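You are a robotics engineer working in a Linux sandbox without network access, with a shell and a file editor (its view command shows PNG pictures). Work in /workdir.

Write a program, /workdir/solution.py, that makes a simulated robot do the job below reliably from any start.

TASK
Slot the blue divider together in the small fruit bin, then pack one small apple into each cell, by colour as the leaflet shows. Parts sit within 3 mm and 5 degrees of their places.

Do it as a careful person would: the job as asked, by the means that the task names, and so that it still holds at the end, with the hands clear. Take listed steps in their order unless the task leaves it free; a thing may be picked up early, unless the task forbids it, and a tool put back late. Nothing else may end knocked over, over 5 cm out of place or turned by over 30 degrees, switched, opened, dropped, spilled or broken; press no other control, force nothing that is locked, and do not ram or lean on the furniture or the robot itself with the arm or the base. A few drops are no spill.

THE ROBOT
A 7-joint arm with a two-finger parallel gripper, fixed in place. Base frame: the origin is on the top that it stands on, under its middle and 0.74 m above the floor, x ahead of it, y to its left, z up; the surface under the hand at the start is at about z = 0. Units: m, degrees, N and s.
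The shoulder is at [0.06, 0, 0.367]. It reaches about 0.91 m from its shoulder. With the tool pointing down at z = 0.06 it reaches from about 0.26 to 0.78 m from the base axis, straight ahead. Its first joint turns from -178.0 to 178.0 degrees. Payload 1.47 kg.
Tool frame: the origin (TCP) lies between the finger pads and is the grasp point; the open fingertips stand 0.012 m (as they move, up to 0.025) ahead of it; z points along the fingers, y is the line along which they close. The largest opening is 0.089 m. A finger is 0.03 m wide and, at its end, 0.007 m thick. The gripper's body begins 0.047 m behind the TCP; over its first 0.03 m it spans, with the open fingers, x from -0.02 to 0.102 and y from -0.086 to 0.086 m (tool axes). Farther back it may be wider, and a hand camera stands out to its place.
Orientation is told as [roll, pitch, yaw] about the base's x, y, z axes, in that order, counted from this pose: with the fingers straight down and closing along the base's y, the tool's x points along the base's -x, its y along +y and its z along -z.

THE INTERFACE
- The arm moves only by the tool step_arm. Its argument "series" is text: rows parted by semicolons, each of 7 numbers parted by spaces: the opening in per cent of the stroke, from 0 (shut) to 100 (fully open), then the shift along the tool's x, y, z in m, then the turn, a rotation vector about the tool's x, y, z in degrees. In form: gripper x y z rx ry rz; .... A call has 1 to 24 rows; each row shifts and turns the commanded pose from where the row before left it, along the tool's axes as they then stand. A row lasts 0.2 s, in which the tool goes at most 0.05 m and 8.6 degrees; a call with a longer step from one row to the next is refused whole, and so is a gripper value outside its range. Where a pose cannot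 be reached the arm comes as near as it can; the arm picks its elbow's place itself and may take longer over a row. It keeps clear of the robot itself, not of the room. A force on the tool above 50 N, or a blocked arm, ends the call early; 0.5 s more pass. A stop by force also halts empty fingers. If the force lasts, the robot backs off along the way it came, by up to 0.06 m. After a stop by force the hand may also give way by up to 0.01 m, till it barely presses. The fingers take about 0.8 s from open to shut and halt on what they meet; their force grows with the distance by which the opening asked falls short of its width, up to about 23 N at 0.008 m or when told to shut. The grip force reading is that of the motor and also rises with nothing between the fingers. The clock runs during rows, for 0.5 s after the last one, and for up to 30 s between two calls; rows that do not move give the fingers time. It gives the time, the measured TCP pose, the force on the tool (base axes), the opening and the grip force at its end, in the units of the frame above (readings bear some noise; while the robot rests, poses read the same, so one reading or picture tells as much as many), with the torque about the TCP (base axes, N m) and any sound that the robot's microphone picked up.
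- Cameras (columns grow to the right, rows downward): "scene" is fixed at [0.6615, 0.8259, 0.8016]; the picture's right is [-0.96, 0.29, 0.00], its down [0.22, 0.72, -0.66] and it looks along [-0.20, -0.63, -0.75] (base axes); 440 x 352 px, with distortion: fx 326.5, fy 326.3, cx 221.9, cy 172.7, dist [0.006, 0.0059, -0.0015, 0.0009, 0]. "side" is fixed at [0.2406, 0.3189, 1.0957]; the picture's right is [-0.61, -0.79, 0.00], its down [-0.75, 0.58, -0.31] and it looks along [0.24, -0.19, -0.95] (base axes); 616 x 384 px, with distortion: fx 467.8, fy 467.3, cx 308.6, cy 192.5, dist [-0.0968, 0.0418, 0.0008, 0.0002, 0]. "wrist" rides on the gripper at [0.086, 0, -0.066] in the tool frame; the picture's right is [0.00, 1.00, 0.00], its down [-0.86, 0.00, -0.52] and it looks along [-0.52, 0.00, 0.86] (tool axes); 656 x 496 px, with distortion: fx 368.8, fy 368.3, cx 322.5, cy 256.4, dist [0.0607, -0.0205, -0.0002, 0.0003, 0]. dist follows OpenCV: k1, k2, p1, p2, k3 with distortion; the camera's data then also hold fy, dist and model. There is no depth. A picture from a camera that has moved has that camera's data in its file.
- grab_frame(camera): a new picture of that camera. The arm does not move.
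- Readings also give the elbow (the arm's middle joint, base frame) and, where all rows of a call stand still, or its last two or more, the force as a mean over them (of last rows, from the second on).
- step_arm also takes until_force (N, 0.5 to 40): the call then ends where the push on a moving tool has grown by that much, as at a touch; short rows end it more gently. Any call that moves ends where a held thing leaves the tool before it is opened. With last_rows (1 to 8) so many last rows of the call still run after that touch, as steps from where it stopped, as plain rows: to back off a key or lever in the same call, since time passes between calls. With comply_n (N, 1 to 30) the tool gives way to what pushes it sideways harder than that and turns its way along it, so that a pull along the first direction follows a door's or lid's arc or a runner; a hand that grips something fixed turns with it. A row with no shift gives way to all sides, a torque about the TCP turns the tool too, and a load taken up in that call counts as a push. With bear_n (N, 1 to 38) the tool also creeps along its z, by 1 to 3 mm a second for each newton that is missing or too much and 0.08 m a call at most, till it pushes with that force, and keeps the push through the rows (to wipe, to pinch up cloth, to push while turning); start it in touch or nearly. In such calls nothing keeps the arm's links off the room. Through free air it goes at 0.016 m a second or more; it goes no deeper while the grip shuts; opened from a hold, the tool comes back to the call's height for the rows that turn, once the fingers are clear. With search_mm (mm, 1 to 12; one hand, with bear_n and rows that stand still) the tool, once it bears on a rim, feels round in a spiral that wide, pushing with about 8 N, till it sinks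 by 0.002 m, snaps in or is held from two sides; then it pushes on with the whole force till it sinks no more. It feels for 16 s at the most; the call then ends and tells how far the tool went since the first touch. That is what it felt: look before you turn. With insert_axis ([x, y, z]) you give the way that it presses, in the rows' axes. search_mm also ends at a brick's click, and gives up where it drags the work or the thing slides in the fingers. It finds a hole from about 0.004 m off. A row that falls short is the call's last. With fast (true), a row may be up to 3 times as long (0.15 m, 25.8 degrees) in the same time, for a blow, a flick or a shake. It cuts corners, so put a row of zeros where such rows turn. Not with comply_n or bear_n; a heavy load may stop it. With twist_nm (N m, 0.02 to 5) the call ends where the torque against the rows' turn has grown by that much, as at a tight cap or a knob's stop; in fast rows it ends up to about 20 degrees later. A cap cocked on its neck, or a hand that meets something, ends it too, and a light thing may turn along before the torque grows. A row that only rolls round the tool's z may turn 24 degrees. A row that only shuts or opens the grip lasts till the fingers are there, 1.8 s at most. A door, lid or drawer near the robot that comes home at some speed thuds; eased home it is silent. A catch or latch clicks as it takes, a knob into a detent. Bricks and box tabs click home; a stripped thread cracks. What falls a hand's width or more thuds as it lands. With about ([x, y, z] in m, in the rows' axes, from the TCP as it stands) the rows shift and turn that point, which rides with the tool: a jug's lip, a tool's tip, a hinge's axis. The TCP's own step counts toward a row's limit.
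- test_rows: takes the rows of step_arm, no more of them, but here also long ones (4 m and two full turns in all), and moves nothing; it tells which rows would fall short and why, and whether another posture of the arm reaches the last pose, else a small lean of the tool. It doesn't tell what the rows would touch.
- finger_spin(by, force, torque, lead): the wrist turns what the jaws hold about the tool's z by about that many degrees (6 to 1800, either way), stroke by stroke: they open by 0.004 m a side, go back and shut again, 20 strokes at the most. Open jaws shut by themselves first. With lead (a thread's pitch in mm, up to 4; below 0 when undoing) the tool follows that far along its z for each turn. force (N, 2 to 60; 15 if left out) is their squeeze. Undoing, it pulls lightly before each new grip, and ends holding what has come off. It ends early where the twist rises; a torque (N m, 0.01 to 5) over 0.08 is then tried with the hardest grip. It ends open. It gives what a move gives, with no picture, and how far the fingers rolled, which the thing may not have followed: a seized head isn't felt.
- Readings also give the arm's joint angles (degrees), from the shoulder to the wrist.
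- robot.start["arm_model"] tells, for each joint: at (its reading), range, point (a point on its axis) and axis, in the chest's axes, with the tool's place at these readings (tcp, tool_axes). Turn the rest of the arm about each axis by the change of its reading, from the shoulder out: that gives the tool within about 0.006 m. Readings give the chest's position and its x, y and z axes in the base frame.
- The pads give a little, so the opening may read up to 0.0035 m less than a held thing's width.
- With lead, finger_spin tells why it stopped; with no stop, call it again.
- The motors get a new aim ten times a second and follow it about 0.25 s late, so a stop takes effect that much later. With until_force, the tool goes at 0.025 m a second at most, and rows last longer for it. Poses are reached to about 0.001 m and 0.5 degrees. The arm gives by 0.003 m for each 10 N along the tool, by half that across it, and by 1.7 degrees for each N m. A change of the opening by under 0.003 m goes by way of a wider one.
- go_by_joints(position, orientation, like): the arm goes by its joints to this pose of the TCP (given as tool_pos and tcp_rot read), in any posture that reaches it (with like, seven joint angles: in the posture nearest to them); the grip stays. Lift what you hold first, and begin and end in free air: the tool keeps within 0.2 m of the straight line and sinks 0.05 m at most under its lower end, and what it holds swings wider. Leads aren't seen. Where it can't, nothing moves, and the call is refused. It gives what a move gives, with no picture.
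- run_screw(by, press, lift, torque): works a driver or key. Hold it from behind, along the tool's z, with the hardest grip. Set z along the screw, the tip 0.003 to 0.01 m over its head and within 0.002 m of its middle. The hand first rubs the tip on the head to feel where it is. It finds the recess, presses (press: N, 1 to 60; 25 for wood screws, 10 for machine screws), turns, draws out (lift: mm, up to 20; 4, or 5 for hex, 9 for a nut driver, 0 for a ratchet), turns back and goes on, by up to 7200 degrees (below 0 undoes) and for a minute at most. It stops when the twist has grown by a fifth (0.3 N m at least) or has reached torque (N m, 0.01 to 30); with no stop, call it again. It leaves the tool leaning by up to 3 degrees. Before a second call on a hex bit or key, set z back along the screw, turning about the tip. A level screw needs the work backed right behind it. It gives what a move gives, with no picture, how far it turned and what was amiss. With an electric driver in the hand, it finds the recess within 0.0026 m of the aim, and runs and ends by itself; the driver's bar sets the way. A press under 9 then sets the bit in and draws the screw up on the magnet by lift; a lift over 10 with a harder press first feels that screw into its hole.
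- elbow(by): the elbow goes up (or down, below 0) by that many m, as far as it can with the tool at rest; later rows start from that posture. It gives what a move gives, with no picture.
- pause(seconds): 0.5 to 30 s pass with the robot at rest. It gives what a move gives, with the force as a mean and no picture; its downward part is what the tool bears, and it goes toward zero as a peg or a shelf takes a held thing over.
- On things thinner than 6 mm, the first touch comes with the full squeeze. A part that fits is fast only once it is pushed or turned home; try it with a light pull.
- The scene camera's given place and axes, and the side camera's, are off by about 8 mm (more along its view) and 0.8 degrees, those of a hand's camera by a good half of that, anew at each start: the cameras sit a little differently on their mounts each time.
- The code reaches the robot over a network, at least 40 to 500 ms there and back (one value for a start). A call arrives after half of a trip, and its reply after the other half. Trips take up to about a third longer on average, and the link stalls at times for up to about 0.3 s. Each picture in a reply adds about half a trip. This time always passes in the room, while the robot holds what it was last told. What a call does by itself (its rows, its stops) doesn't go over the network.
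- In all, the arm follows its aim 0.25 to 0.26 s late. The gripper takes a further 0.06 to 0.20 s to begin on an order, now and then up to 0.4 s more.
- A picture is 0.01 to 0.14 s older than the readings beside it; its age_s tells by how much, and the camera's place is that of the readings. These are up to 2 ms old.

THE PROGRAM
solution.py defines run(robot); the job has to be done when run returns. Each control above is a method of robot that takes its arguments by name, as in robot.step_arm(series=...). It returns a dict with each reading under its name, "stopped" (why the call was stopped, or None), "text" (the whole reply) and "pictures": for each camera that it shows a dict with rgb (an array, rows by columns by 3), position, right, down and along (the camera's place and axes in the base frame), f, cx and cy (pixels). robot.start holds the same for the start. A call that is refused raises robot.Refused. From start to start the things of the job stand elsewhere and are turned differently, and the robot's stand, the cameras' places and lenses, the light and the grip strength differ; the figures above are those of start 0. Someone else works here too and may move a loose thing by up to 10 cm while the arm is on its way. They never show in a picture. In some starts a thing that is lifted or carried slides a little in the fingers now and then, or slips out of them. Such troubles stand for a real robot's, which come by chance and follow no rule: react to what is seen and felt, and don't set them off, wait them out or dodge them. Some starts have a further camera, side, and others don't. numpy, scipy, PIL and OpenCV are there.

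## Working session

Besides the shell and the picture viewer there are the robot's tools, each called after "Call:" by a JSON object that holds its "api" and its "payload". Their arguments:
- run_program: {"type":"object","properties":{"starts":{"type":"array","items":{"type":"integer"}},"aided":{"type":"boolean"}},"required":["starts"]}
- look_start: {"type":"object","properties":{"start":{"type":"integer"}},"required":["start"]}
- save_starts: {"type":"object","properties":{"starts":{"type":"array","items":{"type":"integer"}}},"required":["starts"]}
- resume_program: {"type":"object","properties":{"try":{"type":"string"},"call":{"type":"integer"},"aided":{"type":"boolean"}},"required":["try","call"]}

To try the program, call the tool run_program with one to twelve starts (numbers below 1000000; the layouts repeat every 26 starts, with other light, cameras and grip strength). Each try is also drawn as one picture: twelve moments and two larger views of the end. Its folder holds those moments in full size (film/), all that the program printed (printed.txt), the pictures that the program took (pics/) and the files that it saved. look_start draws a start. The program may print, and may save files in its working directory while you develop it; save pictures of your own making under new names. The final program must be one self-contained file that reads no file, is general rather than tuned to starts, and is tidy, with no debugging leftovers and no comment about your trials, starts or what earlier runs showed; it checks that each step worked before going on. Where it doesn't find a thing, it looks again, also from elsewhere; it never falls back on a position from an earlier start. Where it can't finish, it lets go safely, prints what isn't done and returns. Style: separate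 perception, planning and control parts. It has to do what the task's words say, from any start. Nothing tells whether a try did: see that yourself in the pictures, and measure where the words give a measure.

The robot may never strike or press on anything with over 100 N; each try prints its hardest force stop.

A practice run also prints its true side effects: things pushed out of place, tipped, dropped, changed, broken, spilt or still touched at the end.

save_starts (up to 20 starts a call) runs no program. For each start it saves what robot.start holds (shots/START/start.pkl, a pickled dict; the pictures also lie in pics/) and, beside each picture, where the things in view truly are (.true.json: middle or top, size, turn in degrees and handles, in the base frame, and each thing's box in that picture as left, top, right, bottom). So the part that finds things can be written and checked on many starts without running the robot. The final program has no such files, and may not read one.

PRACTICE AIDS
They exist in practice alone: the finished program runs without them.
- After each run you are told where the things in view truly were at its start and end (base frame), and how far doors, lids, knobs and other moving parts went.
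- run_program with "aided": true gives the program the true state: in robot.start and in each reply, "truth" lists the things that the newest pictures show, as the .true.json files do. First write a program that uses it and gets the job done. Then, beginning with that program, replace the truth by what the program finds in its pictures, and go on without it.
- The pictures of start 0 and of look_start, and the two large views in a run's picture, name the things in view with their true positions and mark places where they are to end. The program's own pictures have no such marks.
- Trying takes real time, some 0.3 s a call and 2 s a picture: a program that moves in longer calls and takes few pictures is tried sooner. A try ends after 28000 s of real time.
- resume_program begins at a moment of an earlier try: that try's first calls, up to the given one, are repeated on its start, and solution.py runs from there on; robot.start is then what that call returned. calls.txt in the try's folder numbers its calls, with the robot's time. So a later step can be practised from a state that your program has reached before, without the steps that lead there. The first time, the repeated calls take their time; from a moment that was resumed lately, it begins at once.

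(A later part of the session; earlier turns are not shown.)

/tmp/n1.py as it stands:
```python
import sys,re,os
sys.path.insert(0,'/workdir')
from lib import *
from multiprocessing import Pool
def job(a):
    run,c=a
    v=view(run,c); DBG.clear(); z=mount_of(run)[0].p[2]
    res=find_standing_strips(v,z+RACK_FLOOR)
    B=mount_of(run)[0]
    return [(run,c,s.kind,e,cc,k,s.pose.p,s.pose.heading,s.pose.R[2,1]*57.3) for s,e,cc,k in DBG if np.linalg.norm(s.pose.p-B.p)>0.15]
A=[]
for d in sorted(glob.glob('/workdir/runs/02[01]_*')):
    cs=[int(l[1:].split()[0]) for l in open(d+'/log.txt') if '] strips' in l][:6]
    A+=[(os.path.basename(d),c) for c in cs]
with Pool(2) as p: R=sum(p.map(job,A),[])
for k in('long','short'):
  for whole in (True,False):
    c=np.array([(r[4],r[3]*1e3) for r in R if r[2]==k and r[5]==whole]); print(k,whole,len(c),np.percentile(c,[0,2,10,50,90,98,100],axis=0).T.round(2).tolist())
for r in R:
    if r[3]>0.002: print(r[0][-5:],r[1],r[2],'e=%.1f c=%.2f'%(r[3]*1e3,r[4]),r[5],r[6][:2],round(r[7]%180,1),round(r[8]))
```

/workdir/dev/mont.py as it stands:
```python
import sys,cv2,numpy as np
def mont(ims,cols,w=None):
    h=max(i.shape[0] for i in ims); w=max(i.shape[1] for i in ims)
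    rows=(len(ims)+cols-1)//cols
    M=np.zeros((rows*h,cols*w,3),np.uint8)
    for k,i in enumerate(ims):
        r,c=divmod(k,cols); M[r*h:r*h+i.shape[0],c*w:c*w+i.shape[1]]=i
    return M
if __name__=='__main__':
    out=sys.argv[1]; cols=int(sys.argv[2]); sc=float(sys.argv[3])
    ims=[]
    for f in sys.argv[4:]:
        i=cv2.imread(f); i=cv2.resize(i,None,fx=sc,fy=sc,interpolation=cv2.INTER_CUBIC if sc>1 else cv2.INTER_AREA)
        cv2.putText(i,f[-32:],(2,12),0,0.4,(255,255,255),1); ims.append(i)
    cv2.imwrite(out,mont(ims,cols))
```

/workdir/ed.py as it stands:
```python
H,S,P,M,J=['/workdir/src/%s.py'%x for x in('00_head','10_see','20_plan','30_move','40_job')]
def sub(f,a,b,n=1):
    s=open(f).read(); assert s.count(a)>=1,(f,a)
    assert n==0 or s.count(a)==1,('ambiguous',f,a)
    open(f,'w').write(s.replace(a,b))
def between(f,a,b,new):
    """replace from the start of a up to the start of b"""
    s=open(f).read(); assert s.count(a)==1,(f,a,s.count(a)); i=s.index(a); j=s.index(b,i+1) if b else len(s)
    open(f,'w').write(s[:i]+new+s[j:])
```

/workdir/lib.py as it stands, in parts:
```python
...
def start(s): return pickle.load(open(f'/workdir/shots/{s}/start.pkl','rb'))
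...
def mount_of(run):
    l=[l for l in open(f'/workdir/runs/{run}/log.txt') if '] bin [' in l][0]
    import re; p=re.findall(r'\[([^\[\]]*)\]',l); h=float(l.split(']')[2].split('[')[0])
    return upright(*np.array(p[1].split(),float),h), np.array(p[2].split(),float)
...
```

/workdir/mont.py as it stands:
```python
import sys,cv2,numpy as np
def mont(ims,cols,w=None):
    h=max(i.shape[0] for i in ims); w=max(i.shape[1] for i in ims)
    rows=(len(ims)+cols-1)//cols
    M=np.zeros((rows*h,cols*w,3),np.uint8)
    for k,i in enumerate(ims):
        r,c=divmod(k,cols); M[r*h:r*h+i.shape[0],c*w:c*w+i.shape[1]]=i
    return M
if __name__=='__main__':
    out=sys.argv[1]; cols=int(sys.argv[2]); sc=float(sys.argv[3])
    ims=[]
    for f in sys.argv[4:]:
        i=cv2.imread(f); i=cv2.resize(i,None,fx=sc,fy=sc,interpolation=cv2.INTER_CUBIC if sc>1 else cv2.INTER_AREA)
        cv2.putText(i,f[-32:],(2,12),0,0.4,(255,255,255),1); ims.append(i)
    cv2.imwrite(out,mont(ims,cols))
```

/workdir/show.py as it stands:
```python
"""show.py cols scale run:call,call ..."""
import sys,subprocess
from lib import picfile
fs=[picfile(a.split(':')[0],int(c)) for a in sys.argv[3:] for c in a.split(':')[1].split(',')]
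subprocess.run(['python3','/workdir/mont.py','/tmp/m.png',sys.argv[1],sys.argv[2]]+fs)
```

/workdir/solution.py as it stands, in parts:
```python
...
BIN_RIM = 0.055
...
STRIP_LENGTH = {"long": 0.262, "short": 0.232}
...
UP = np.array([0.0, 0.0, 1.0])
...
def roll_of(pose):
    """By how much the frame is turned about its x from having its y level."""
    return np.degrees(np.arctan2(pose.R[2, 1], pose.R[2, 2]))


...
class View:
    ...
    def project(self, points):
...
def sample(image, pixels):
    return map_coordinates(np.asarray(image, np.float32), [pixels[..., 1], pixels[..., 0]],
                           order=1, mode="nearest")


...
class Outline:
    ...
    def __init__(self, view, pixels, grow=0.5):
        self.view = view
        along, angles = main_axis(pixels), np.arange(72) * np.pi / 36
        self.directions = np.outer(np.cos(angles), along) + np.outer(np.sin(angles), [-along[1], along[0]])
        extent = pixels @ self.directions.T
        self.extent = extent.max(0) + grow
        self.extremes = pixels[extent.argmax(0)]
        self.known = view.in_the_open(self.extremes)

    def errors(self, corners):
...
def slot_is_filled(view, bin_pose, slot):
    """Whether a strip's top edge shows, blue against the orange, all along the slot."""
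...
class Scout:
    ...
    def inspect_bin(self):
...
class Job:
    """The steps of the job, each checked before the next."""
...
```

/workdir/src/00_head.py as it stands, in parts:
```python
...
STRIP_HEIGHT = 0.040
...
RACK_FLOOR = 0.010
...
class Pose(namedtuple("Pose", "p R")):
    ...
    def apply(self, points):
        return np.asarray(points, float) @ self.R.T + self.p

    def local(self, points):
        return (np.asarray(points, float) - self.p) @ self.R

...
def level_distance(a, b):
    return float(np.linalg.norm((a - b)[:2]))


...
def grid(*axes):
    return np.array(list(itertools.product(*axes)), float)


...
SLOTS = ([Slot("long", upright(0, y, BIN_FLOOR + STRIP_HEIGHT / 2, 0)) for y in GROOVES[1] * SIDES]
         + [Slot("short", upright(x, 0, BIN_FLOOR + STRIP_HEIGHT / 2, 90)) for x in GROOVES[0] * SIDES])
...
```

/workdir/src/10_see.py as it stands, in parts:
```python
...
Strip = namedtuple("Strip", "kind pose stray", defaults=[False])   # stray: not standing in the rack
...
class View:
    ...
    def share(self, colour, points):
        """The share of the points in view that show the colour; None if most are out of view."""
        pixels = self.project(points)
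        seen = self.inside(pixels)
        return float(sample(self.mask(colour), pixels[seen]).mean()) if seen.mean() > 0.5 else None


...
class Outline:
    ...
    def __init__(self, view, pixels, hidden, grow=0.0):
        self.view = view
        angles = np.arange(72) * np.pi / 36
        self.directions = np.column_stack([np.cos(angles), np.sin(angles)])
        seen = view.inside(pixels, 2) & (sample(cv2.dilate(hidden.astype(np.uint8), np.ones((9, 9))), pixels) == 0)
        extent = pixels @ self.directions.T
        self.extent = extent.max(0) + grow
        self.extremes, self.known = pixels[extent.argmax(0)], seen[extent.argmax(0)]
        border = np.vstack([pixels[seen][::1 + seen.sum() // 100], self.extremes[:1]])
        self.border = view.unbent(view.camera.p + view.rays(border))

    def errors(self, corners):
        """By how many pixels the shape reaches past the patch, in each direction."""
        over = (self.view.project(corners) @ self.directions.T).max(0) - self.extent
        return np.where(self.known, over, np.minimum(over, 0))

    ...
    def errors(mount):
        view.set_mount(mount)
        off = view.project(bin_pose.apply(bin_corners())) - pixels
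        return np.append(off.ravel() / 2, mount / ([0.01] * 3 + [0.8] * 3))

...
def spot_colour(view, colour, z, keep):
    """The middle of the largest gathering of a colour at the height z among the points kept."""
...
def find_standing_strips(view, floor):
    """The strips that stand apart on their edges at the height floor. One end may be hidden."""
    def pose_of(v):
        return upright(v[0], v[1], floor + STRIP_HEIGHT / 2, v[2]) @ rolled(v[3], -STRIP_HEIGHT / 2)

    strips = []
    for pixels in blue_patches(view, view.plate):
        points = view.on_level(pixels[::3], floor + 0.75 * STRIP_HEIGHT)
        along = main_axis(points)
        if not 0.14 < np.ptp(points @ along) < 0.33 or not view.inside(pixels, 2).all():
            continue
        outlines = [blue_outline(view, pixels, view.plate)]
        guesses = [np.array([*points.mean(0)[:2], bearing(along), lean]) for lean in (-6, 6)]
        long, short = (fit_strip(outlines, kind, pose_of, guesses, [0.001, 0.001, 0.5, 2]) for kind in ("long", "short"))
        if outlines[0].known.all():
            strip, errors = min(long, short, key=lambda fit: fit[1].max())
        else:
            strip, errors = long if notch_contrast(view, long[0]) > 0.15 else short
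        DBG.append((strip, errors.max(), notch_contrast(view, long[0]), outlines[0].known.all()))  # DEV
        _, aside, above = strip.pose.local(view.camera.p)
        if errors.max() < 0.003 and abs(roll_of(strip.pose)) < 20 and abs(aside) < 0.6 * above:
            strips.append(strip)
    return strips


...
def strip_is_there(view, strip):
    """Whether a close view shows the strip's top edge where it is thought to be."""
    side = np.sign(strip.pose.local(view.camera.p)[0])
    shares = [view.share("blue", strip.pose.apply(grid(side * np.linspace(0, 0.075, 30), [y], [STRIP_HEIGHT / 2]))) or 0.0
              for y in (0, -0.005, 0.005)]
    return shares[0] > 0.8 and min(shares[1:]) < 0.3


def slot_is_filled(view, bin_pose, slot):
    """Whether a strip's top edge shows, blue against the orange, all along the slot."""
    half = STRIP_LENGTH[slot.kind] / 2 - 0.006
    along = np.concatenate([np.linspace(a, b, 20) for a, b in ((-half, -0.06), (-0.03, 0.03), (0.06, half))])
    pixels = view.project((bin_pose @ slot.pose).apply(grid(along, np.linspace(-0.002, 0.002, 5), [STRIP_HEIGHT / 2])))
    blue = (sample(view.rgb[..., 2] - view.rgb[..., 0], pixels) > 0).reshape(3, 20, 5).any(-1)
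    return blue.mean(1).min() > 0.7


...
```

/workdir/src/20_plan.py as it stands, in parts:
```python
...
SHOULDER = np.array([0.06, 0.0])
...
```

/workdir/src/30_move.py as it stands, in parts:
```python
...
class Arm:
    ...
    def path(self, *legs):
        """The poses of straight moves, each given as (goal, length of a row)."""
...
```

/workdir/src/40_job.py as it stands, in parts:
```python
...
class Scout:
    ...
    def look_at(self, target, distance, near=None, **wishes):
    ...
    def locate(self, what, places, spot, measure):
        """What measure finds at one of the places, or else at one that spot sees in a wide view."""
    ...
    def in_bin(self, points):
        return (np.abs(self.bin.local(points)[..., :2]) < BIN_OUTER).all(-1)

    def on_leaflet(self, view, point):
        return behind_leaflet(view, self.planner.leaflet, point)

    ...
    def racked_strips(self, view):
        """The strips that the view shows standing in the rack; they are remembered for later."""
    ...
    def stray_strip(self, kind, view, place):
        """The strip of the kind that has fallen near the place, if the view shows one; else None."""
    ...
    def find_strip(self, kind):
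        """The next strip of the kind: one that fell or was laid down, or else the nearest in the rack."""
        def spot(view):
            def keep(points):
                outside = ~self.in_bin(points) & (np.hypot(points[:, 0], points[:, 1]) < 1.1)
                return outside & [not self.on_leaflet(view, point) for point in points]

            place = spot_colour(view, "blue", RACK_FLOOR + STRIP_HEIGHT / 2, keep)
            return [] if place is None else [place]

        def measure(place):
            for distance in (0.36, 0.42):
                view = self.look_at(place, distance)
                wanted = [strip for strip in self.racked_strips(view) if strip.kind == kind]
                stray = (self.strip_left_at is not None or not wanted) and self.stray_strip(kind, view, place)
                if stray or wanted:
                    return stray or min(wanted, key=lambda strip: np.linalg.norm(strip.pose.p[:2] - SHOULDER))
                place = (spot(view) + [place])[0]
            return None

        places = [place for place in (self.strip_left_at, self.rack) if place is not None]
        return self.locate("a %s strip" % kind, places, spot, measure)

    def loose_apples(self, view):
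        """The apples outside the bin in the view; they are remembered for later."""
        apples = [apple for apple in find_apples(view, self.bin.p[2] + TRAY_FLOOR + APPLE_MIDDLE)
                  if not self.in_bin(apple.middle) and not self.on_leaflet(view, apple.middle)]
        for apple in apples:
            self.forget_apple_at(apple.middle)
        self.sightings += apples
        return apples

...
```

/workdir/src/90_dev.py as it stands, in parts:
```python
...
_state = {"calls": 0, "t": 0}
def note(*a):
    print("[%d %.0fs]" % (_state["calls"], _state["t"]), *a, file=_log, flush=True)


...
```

View /tmp/m.png

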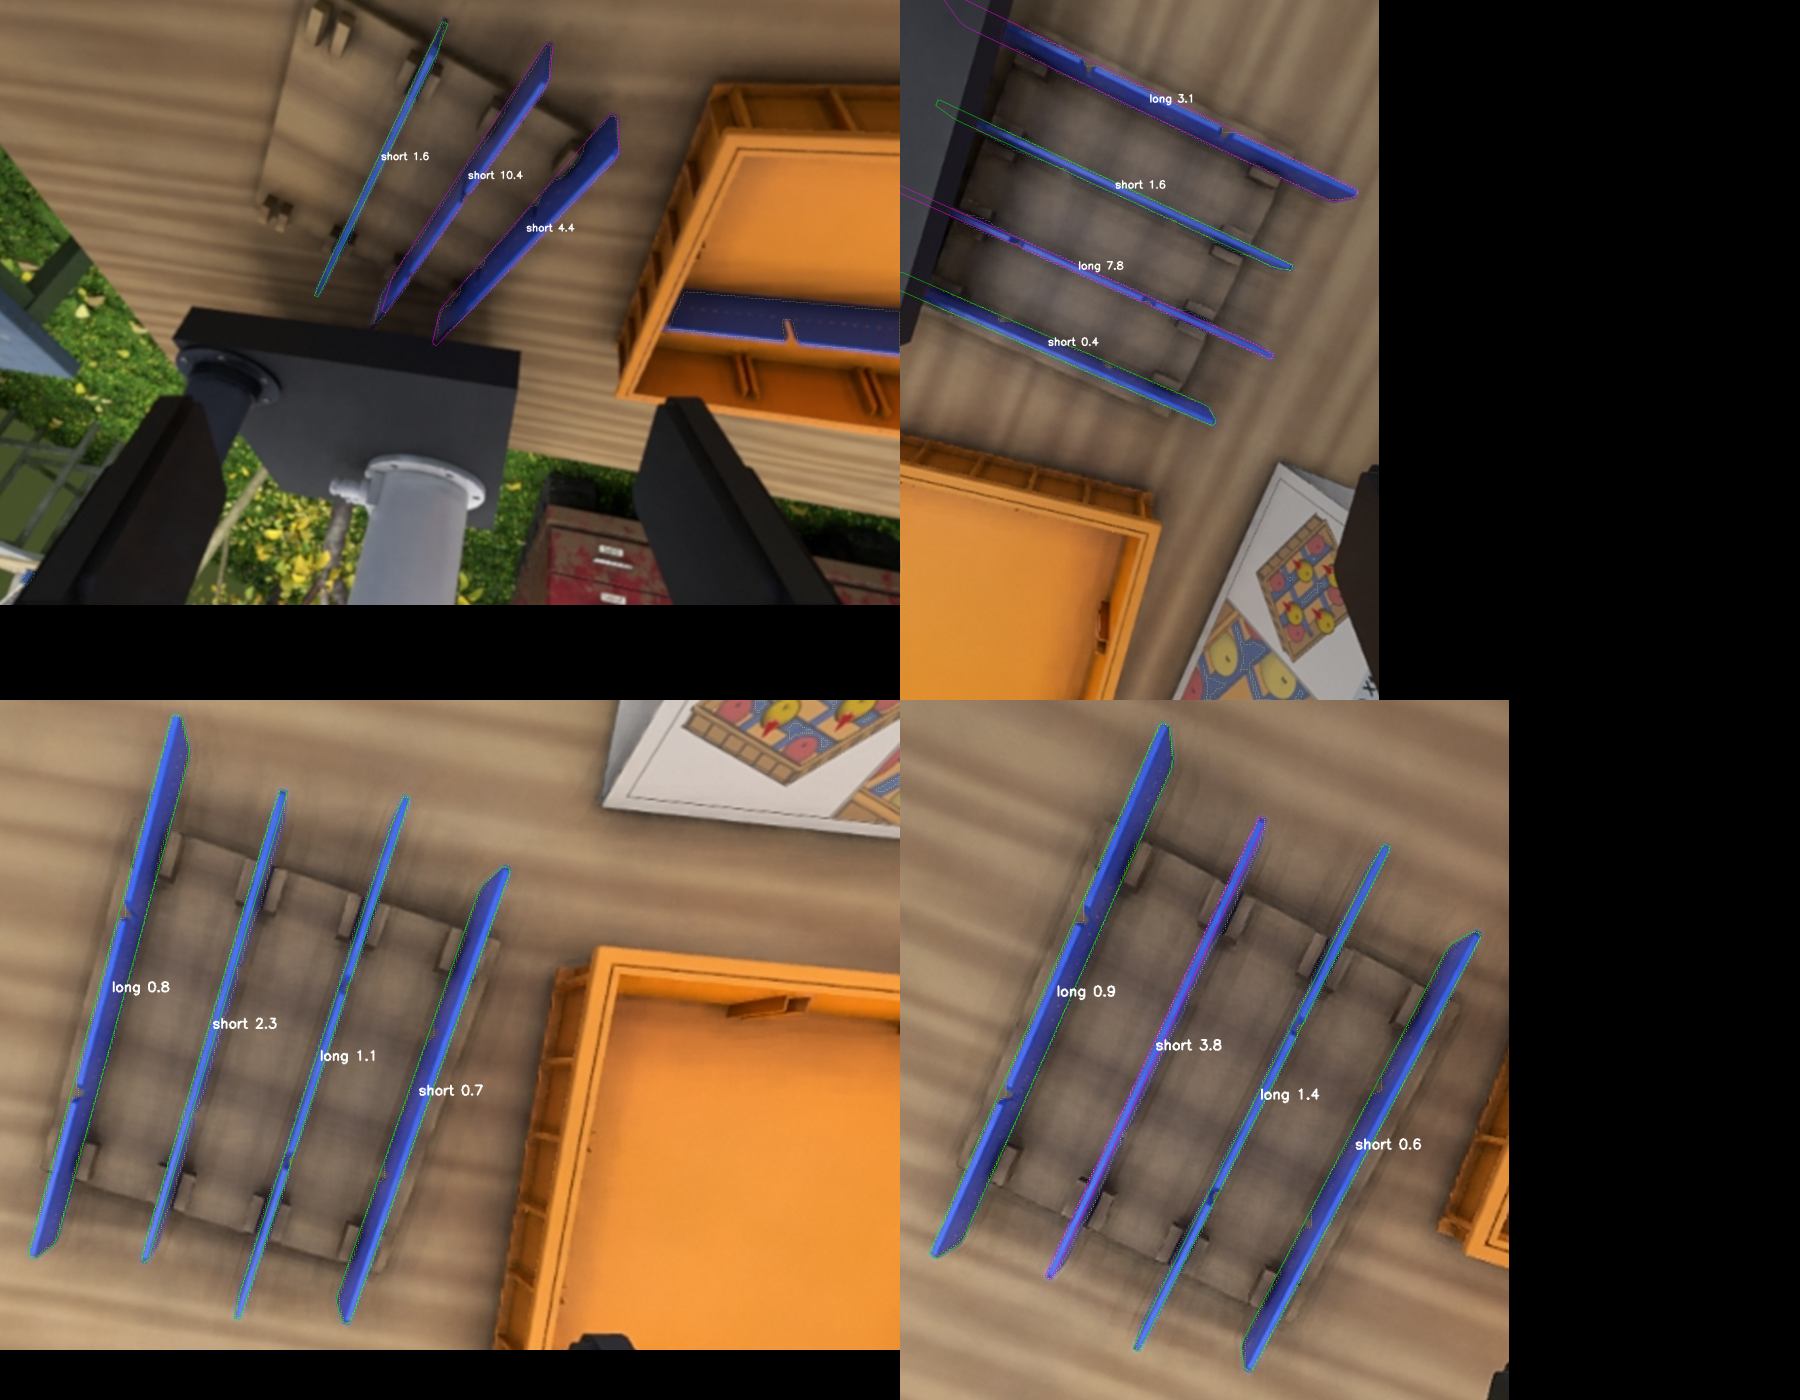

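```bash
cd /workdir && python3 - <<'EOF'
from ed import *
sub(S,'''        self.extremes, self.known = pixels[extent.argmax(0)], seen[extent.argmax(0)]
''','''        self.extremes = pixels[extent.argmax(0)]
        self.known = extent[~seen].max(0, initial=-np.inf) < self.extent - 6
''')
sub(S,'if errors.max() < 0.003 and abs(roll','if errors.max() < 0.005 and abs(roll')
between(S,'    shares = [view.share("blue", strip.pose.apply(grid(side','def slot_is_filled','''    shares = [view.share("blue", strip.pose.apply(grid(side * np.linspace(0, 0.075, 30), [y], [STRIP_HEIGHT / 2]))) or 0.0
              for y in (-0.007, -0.002, 0, 0.002, 0.007)]
    return max(shares[1:4]) > 0.8 and min(shares[::4]) < 0.3


''')
between(J,'        def spot(view):\n            def keep(points):','    def loose_apples','''        def spot(view):
            def keep(points):
                near = (np.linalg.norm(points - self.bin.p, axis=1) < 0.6) & (points[:, 0] > -0.2)
                return near & ~self.in_bin(points) & [not self.on_leaflet(view, point) for point in points]

            place = spot_colour(view, "blue", RACK_FLOOR + STRIP_HEIGHT / 2, keep)
            return [] if place is None else [place]

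        def measure(place):
            for distance in (0.37, 0.44):
                view = self.look_at(place, distance)
                wanted = [strip for strip in self.racked_strips(view) if strip.kind == kind]
                if self.strip_left_at is not None or (not wanted and distance > 0.4):
                    stray = self.stray_strip(kind, view, place)
                    if stray:
                        return stray
                if wanted:
                    return min(wanted, key=lambda strip: np.linalg.norm(strip.pose.p[:2] - SHOULDER))
                place = ([spotted for spotted in spot(view) if level_distance(spotted, place) < 0.25] + [place])[0]
            return None

        places = [place for place in (self.strip_left_at, self.rack) if place is not None]
        return self.locate("a %s strip" % kind, places, spot, measure)

''')
EOF
python3 /tmp/n1.py | awk 'NR<=4 || /e=[3-9]|e=[1-9][0-9]/'
cat > /tmp/s1.py <<'EOF'
import sys; sys.path.insert(0,'/workdir')
from lib import *
run,c,kind,n=sys.argv[1],int(sys.argv[2]),sys.argv[3],int(sys.argv[4])
B=mount_of(run)[0]; v=view(run,c)
known=[s for s in find_standing_strips(v,B.p[2]+RACK_FLOOR) if np.abs(B.local(s.pose.p)[:2]).max()>0.15]+[Strip(s.kind,B@s.pose) for s in SLOTS[:n]]
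print(len(known))
EOF
grep -E "bin \[|bin moved" runs/022_start5205[459]/log.txt | cut -c1-200
```

```text
long True 73 [[0.29, 0.39, 0.61, 1.02, 1.21, 1.24, 1.31], [0.57, 0.57, 0.69, 0.92, 1.36, 2.12, 3.84]]
long False 46 [[0.28, 0.35, 0.53, 0.9, 1.09, 1.13, 1.13], [0.32, 0.35, 0.37, 0.53, 0.96, 1.84, 2.66]]
short True 181 [[-0.04, -0.03, -0.02, 0.0, 0.02, 0.04, 0.06], [0.42, 0.47, 0.57, 0.76, 1.92, 2.57, 3.8]]
short False 45 [[-0.31, -0.14, -0.08, -0.01, 0.01, 0.12, 0.12], [0.28, 0.3, 0.35, 0.61, 1.64, 3.5, 10.42]]
52026 29 short e=3.8 c=-0.01 True [0.6968 0.4284] 127.3 -4
52033 70 short e=10.4 c=0.01 False [0.0762 0.32  ] 63.2 0
52050 28 long e=3.8 c=0.94 True [ 0.6965 -0.2373] 71.0 5
52050 83 short e=3.6 c=0.00 True [ 0.7477 -0.2558] 71.2 -1
runs/022_start52054/log.txt:[26 46s] bin [ 0.3253 -0.1688  0.    ] -85.28108171010088 [-0.0001  0.0015  0.0042  0.0422  0.1962 -0.0953] leaflet [ 0.611  -0.1228  0.    ] ryrygyryr ['red', 'yellow', 'g
runs/022_start52054/log.txt:[28 49s] bin moved [0.157  0.1599 0.    ] -0.0
runs/022_start52054/log.txt:[61 119s] bin moved [-0.5778 -0.0477  0.    ] 0.0
runs/022_start52054/log.txt:[102 205s] bin moved [0.315  0.0403 0.    ] -0.02
runs/022_start52054/log.txt:[139 281s] bin moved [0.0081 0.0737 0.    ] 0.01
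runs/022_start52054/log.txt:[162 327s] bin moved [0.028  0.0558 0.    ] 0.01
runs/022_start52055/log.txt:[23 36s] bin [ 0.383  -0.2752 -0.0006] 179.0819328597435 [-0.0015  0.0028  0.0025 -0.0352 -0.4344  0.0309] leaflet [ 0.3292 -0.5646  0.    ] ryrygyryr ['red', 'yellow', 'gr
runs/022_start52055/log.txt:[25 38s] bin moved [-0.1959 -0.0775  0.    ] 0.01
runs/022_start52055/log.txt:[43 64s] bin moved [ 0.1605 -0.1607  0.    ] -0.02
runs/022_start52059/log.txt:[22 38s] bin [0.3616 0.2774 0.0003] 1.5474484598230176 [ 0.0042  0.0006 -0.0121 -0.3121 -0.0695 -0.2486] leaflet [0.3654 0.6053 0.    ] ryrygyryr ['red', 'yellow', 'green']
runs/022_start52059/log.txt:[24 42s] bin moved [ 0.0192 -0.2238  0.    ] -0.0
runs/022_start52059/log.txt:[62 116s] bin moved [ 1.2915 -0.2183  0.    ] 0.15
runs/022_start52059/log.txt:[100 189s] bin moved [ 0.7424 -0.0354  0.    ] -0.06
runs/022_start52059/log.txt:[137 262s] bin moved [-0.1595 -0.45    0.    ] -0.03
runs/022_start52059/log.txt:[161 305s] bin moved [-0.0932 -0.0114  0.    ] -0.01
```

```bash
cd /workdir && python3 - <<'EOF'
from ed import *
between(S,'def slot_is_filled','# ---- the apples','''def slot_is_filled(view, bin_pose, slot):
    """Whether a strip's top edge shows as a blue line against the orange all along the slot."""
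    half = STRIP_LENGTH[slot.kind] / 2 - 0.006
    along = np.concatenate([np.linspace(a, b, 20) for a, b in ((-half, -0.06), (-0.03, 0.03), (0.06, half))])
    across = [-0.007, -0.002, -0.001, 0, 0.001, 0.002, 0.007]
    pixels = view.project((bin_pose @ slot.pose).apply(grid(along, across, [STRIP_HEIGHT / 2])))
    blue = (sample(view.rgb[..., 2] - view.rgb[..., 0], pixels) > 0).reshape(3, 20, 7)
    return (blue[..., 1:-1].any(-1) & ~blue[..., ::6].all(-1)).mean(1).min() > 0.7


''')
EOF
cat > dev/resume.py <<'EOF'

# ---- dev harness: carry on from a state in which a strip has fallen ----
_build = Job.build_divider
_all_slots = list(SLOTS)


def _build_on(self):
    self.scout.inspect_bin()
    done = [s for s in _all_slots if any("divider" in t["name"] and np.linalg.norm(t["centre"] - (self.scout.bin @ s.pose).p) < 0.004 for t in _state["truth"])]
    SLOTS[:] = [s for s in _all_slots if not any(s is d for d in done)][:1]
    self.scout.filled_slots = done
    self.scout.strip_left_at = _left_at[0]
    note("resume with", len(done), "done")
    _build(self)


def _fit_stray(outlines, kind, _f=fit_stray_strip):
    s = _f(outlines, kind)
    if s:
        t = min((t for t in _state["truth"] if kind in t["name"]), key=lambda t: np.linalg.norm(t["centre"] - s.pose.p))
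        note("  stray truth", t["centre"], t["yaw"], t["tilt"], "err", 1000 * s.pose.local(t["centre"]), "roll", roll_of(s.pose))
    return s


fit_stray_strip = _fit_stray
Job.build_divider = _build_on
Job.pack_apples = lambda *a: None
_run3, _left_at = run, []


def run(robot):
    _left_at.append(np.array(robot.start["tool_pos"]) * [1, 1, 0] + BIN_RIM / 2 * UP)
    _run3(robot)
EOF
cat > mkres.sh <<'EOF'
#!/bin/bash
cd /workdir; cat src/[0-8]*.py src/90_dev.py dev/resume.py > solution.py; python3 -m py_compile solution.py
EOF
chmod +x mkres.sh; ./mkres.sh; sed -n 36,42p runs/022_start52055/calls.txt; sed -n 157,161p runs/022_start52054/calls.txt;  sed -n 156,160p runs/022_start52059/calls.txt
```

```text
36 55.5 s grab_frame
37 57.4 s step_arm
38 58.7 s step_arm
39 59.9 s step_arm
40 60.7 s step_arm
41 62.8 s step_arm
42 64.3 s go_by_joints
157 319.5 s step_arm
158 321.1 s step_arm
159 322.2 s step_arm
160 324.9 s step_arm
161 327.1 s go_by_joints
156 298.6 s step_arm
157 300.5 s step_arm
158 301.5 s step_arm
159 303.4 s step_arm
160 305.0 s go_by_joints
```

Call:
{"api": "resume_program", "payload": {"try": "022_start52055", "call": 40, "aided": true}}

```text
start 52055: the program ran to its end; ended at 413 s after 227 calls; force stops 0; side effects: none; picture: runs/023_start52055/film.png
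truly, at the start (base frame, m): small fruit bin middle [0.383, -0.275, 0.028], turned 179.0 degrees; long divider strip middle [0.757, -0.124, 0.03], turned -68.0 degrees; short divider strip middle [0.707, -0.144, 0.03], turned -68.0 degrees; long divider strip middle [0.657, -0.164, 0.03], turned -68.0 degrees; short divider strip middle [0.607, -0.185, 0.03], turned -68.0 degrees; small apple middle [0.112, -0.209, 0.03], turned 6.0 degrees; small apple middle [0.032, -0.219, 0.029], turned 73.0 degrees; small apple middle [-0.047, -0.228, 0.029], turned 140.0 degrees; small apple middle [0.121, -0.288, 0.029], turned -153.0 degrees; small apple middle [0.042, -0.297, 0.03], turned -86.0 degrees; small apple middle [-0.039, -0.306, 0.029], turned -19.0 degrees; small apple middle [0.129, -0.368, 0.03], turned 48.0 degrees; small apple middle [0.05, -0.378, 0.029], turned 115.0 degrees; small apple middle [-0.029, -0.386, 0.03], turned -178.0 degrees; packing leaflet middle [0.331, -0.564, 0.133], turned -179.0 degrees; strip rack middle [0.682, -0.154, 0.012], turned -158.0 degrees
truly, at the end (base frame, m): small fruit bin middle [0.383, -0.275, 0.028], turned 179.0 degrees; long divider strip middle [0.76, -0.121, 0.03], turned -67.0 degrees; short divider strip middle [0.71, -0.142, 0.03], turned -67.0 degrees; long divider strip middle [0.577, -0.204, 0.007], turned -68.0 degrees; short divider strip middle [0.612, -0.183, 0.03], turned -67.0 degrees; small apple middle [0.112, -0.209, 0.03], turned 6.0 degrees; small apple middle [0.032, -0.219, 0.029], turned 73.0 degrees; small apple middle [-0.047, -0.228, 0.029], turned 140.0 degrees; small apple middle [0.121, -0.288, 0.029], turned -153.0 degrees; small apple middle [0.042, -0.297, 0.03], turned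 -86.0 degrees; small apple middle [-0.039, -0.306, 0.029], turned -19.0 degrees; small apple middle [0.129, -0.368, 0.03], turned 48.0 degrees; small apple middle [0.05, -0.378, 0.029], turned 115.0 degrees; small apple middle [-0.029, -0.386, 0.03], turned -178.0 degrees; strip rack middle [0.686, -0.152, 0.012], turned -157.0 degrees; packing leaflet middle [0.331, -0.564, 0.133], turned -179.0 degrees
Stopped, because a long strip could not be set into its grooves. Not done: the divider, packing the apples.
```

```bash
cd /workdir && d=$(ls -d runs/* | tail -1); echo $d; grep -v joints $d/log.txt | cut -c1-260 | head -70
```

```text
runs/023_start52055
[47 138s] bin [ 0.3832 -0.2753  0.    ] 179.20615521963234 [-0.0019  0.0026  0.0019 -0.0771 -0.3675 -0.063 ] leaflet [ 0.329  -0.5637  0.    ] ryrygyryr ['red', 'yellow', 'green']
[49 141s] bin moved [0.3918 0.0151 0.    ] -0.04
[49 141s] resume with 0 done
[51 142s] bin moved [-0.6221 -0.2775  0.    ] -0.01
[53 144s] bin moved [0.2945 0.1651 0.    ] 0.03
[55 146s] strips [('short', array([ 0.7078, -0.1437,  0.03  ]), 112.3, 0), ('short', array([ 0.6107, -0.1839,  0.0297]), 112.4, 10)]
[62 156s]   stray fit long [ 0.7216 -0.1883  0.3781] 170.5 pitch 19.3 roll -28.7 [0.7301 1.2123 1.6395]
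[62 156s]   stray truth [0.758, -0.123, 0.03] -68.0 0 err [ -93.3514  -99.667  -328.8037] roll 28.690231649575683
[70 169s] SETBACK the fingers missed the strip
[73 173s] bin moved [-0.1419 -0.2299  0.    ] 0.02
[75 176s] strips [('long', array([ 0.7574, -0.1234,  0.03  ]), 112.4, 0), ('short', array([ 0.7076, -0.1438,  0.03  ]), 112.4, 0), ('short', array([ 0.6092, -0.1841,  0.0297]), 112.3, 11)]
[81 183s]   stray fit long [ 0.5766 -0.205   0.0069] 112.4 pitch -0.1 roll 72.8 [0.2446 0.4633 1.1927]
[81 183s]   stray truth [0.577, -0.204, 0.007] -68.0 74 err [ 0.7855 -0.105   0.7969] roll 72.8106165234226
[86 193s] touched [  0.488    0.1934 -13.2696  -0.2006  -0.1591  -0.2067]
[86 193s] SETBACK the fingers met something beside the strip
[89 198s] bin moved [0.2113 0.3406 0.    ] -0.0
[91 200s] strips [('short', array([ 0.7076, -0.1441,  0.03  ]), 112.4, 0), ('short', array([ 0.6103, -0.1838,  0.0297]), 112.4, 10)]
[97 207s]   stray fit long [ 0.5765 -0.2049  0.0069] -67.6 pitch 0.0 roll 107.0 [0.1622 0.3879 1.2797]
[97 207s]   stray truth [0.577, -0.204, 0.007] -68.0 74 err [ 0.6041 -0.1447  0.8063] roll 72.99605481353116
[103 221s] touched [ -0.3283  -1.0251 -15.011    0.0001   0.0957  -0.1057]
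[103 221s] SETBACK the fingers met something beside the strip
[107 228s] bin moved [ 0.3349 -0.559   0.    ] -0.02
[109 230s] strips []
[115 238s]   stray fit long [ 0.5764 -0.2045  0.0075] 112.4 pitch -0.0 roll 73.7 [0.182  0.4218 1.0464]
[115 238s]   stray truth [0.577, -0.204, 0.007] -68.0 74 err [ 0.2744 -0.6839  0.5912] roll 73.65687826458954
[121 250s] touched [  0.9279  -1.2643 -20.592    0.1      0.0058  -0.0476]
[121 250s] SETBACK the fingers met something beside the strip
[125 256s] bin moved [-0.3269  0.6108  0.    ] 0.02
[127 258s] strips [('short', array([ 0.7078, -0.1441,  0.03  ]), 112.4, 0), ('short', array([ 0.6105, -0.1839,  0.0297]), 112.4, 10)]
[133 266s]   stray fit long [ 0.5764 -0.2049  0.007 ] -67.6 pitch 0.0 roll 106.3 [0.1537 0.4087 1.3671]
[133 266s]   stray truth [0.577, -0.204, 0.007] -68.0 75 err [ 0.5921 -0.2318  0.8193] roll 73.74807917360783
[138 276s] touched [  0.6365   0.9502 -13.7432  -0.2003  -0.1856  -0.1091]
[138 276s] SETBACK the fingers met something beside the strip
[141 281s] bin moved [ 0.2576 -0.1141  0.    ] 0.02
[144 284s] strips [('short', array([ 0.7077, -0.1441,  0.03  ]), 112.4, 0), ('short', array([ 0.6105, -0.1839,  0.0297]), 112.4, 10)]
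[150 291s]   stray fit long [ 0.5764 -0.2049  0.0071] -67.6 pitch -0.1 roll 106.7 [0.2157 0.3509 0.9615]
[150 291s]   stray truth [0.577, -0.204, 0.007] -68.0 75 err [ 0.5956 -0.295   0.7959] roll 73.30555645134604
[155 303s] touched [  1.3318   0.7991 -21.1678  -0.       0.0525  -0.0069]
[155 303s] SETBACK the fingers met something beside the strip
[159 310s] bin moved [0.3265 0.0463 0.    ] 0.0
[161 312s] strips []
[167 320s]   stray fit long [ 0.5762 -0.2047  0.0071] 112.4 pitch 0.0 roll 73.4 [0.2138 0.4103 0.9848]
[167 320s]   stray truth [0.577, -0.204, 0.007] -68.0 75 err [ 0.3686 -0.4085  0.9758] roll 73.40097301639054
[172 330s] touched [  0.6287   0.2923 -13.6959   0.       0.1196  -0.0134]
[172 330s] SETBACK the fingers met something beside the strip
[175 335s] bin moved [ 0.1497 -0.5206  0.    ] 0.0
[177 337s] strips []
[183 345s]   stray fit long [ 0.5761 -0.2048  0.0073] 112.4 pitch 0.1 roll 72.8 [0.2226 0.3873 0.9876]
[183 345s]   stray truth [0.577, -0.204, 0.007] -68.0 75 err [ 0.4198 -0.6196  1.0195] roll 72.84332958288864
[189 357s] touched [ -0.9993   0.0423 -12.8483   0.0998   0.0385   0.0924]
[189 357s] SETBACK the fingers met something beside the strip
[193 364s] bin moved [-0.3237  0.4864  0.    ] -0.03
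[195 366s] strips [('short', array([ 0.7093, -0.1426,  0.03  ]), 113.1, 0), ('short', array([ 0.6127, -0.1834,  0.0297]), 113.1, 10)]
[201 374s]   stray fit long [ 0.5763 -0.2051  0.0068] -67.6 pitch 0.0 roll 105.7 [0.2017 0.3505 1.1818]
[201 374s]   stray truth [0.577, -0.204, 0.007] -68.0 75 err [ 0.7437 -0.137   1.1071] roll 74.30240080249101
[208 385s] touched [  0.5837  -0.6627 -15.2712   0.1     -0.0881  -0.0381]
[208 385s] SETBACK the fingers met something beside the strip
[211 390s] bin moved [-0.2268 -0.2138  0.    ] 0.02
[213 393s] strips [('short', array([ 0.7098, -0.1421,  0.03  ]), 113.0, 0), ('short', array([ 0.6114, -0.1838,  0.03  ]), 113.1, -1)]
[219 400s]   stray fit long [ 0.5763 -0.2051  0.007 ] -67.6 pitch 0.0 roll 105.4 [0.1666 0.3676 1.2425]
[219 400s]   stray truth [0.577, -0.204, 0.007] -68.0 75 err [ 0.7422 -0.2566  1.0585] roll 74.58416958682038
[224 409s] touched [  0.2566  -0.8787 -11.612   -0.0583   0.0236   0.1934]
[224 409s] SETBACK the fingers met something beside the strip
```

```bash
cd /workdir && python3 show.py 3 0.8 023_start52055:55,58,60,77,79,81; ls runs/023_start52055/film
```

```text
00_0s.png
01_23s.png
02_41s.png
03_67s.png
04_96s.png
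05_119s.png
06_153s.png
07_183s.png
08_232s.png
09_291s.png
10_342s.png
11_413s.png
```

View /tmp/m.png

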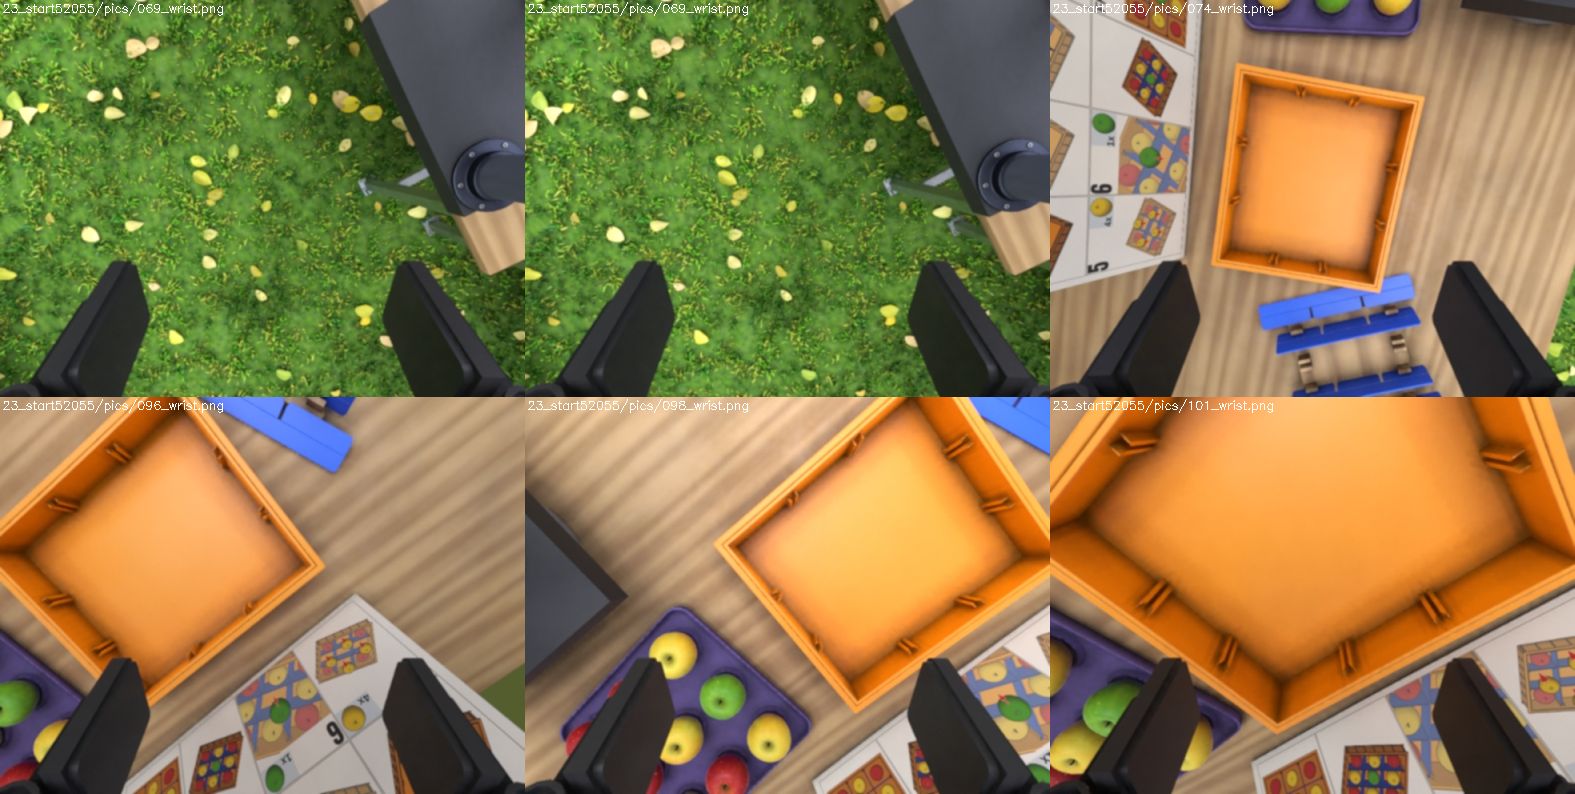

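```bash
cd /workdir && python3 show.py 3 0.8 023_start52055:95,98,100,117,119,121; grep -n "" runs/023_start52055/log.txt | head -14 | cut -c1-150; sed -n 41,70p runs/023_start52055/calls.txt | tr '\n' ';'
```

```text
1:[3 67s]   joints [-29.453   -1.6432  26.9396   0.634    4.7986  -1.6482  -4.5241] True
2:[6 71s]   joints [ 17.8971  -0.2663 -17.8007   0.506   -0.107   -0.306    0.339 ] False
3:[8 74s]   joints [-3.6397 -0.4274  3.6003  0.1851  0.0149 -0.0493  0.1855] False
4:[10 77s]   joints [-26.226    0.7409  26.2911  -0.355   -0.5409  -0.1446   0.554 ] True
5:[13 81s]   joints [-47.1747   0.9089  48.7757   0.0367  -2.0499   0.4748   1.9274] True
6:[17 90s]   joints [ 59.8741   4.3061 -64.2552   0.8272   6.8462  -1.7094  -6.034 ] True
7:[20 96s]   joints [ 24.3347   0.4642 -26.3985   0.3259   2.7642  -0.5752  -2.6179] True
8:[23 100s]   joints [-15.7156  -2.5901  17.5845   0.7858  25.0271  -1.8136 -17.6474] True
9:[26 105s]   joints [-28.5769   0.6913  29.6471  -0.271   -2.9517   1.0283   2.3347] True
10:[30 116s]   joints [ 10.89    -0.3601 -10.1115  -0.4196  -4.3055   2.5796   2.8868] False
11:[32 119s]   joints [ 35.5965  -1.2628 -34.7037   0.6208  -2.7165  -1.3107   2.1892] True
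12:[35 123s]   joints [ 10.2925   0.0297 -11.8286  -0.0625   4.1083   1.615   -2.0628] False
13:[37 125s]   joints [ 13.5643   0.4416 -12.6318  -0.7585  -4.5699  -1.3829   4.1272] False
14:[39 127s]   joints [ 2.6733  0.1269 -2.9996  0.2172  0.8067 -0.3392 -1.1165] False
41 62.2 s step_arm;42 64.3 s go_by_joints;43 66.7 s step_arm;44 68.1 s go_by_joints;45 68.2 s grab_frame;46 71.0 s step_arm;47 71.2 s grab_frame;48 73.9 s step_arm;49 74.0 s grab_frame;50 77.1 s step_arm;51 78.4 s go_by_joints;52 78.5 s grab_frame;53 81.4 s step_arm;54 83.2 s go_by_joints;55 83.3 s grab_frame;56 89.2 s step_arm;57 90.2 s step_arm;58 92.3 s go_by_joints;59 92.4 s grab_frame;60 95.5 s step_arm;61 96.8 s go_by_joints;62 96.9 s grab_frame;63 100.4 s step_arm;64 101.5 s step_arm;65 101.6 s grab_frame;66 104.7 s step_arm;67 106.2 s go_by_joints;68 106.3 s grab_frame;69 112.3 s step_arm;70 116.3 s step_arm;
```

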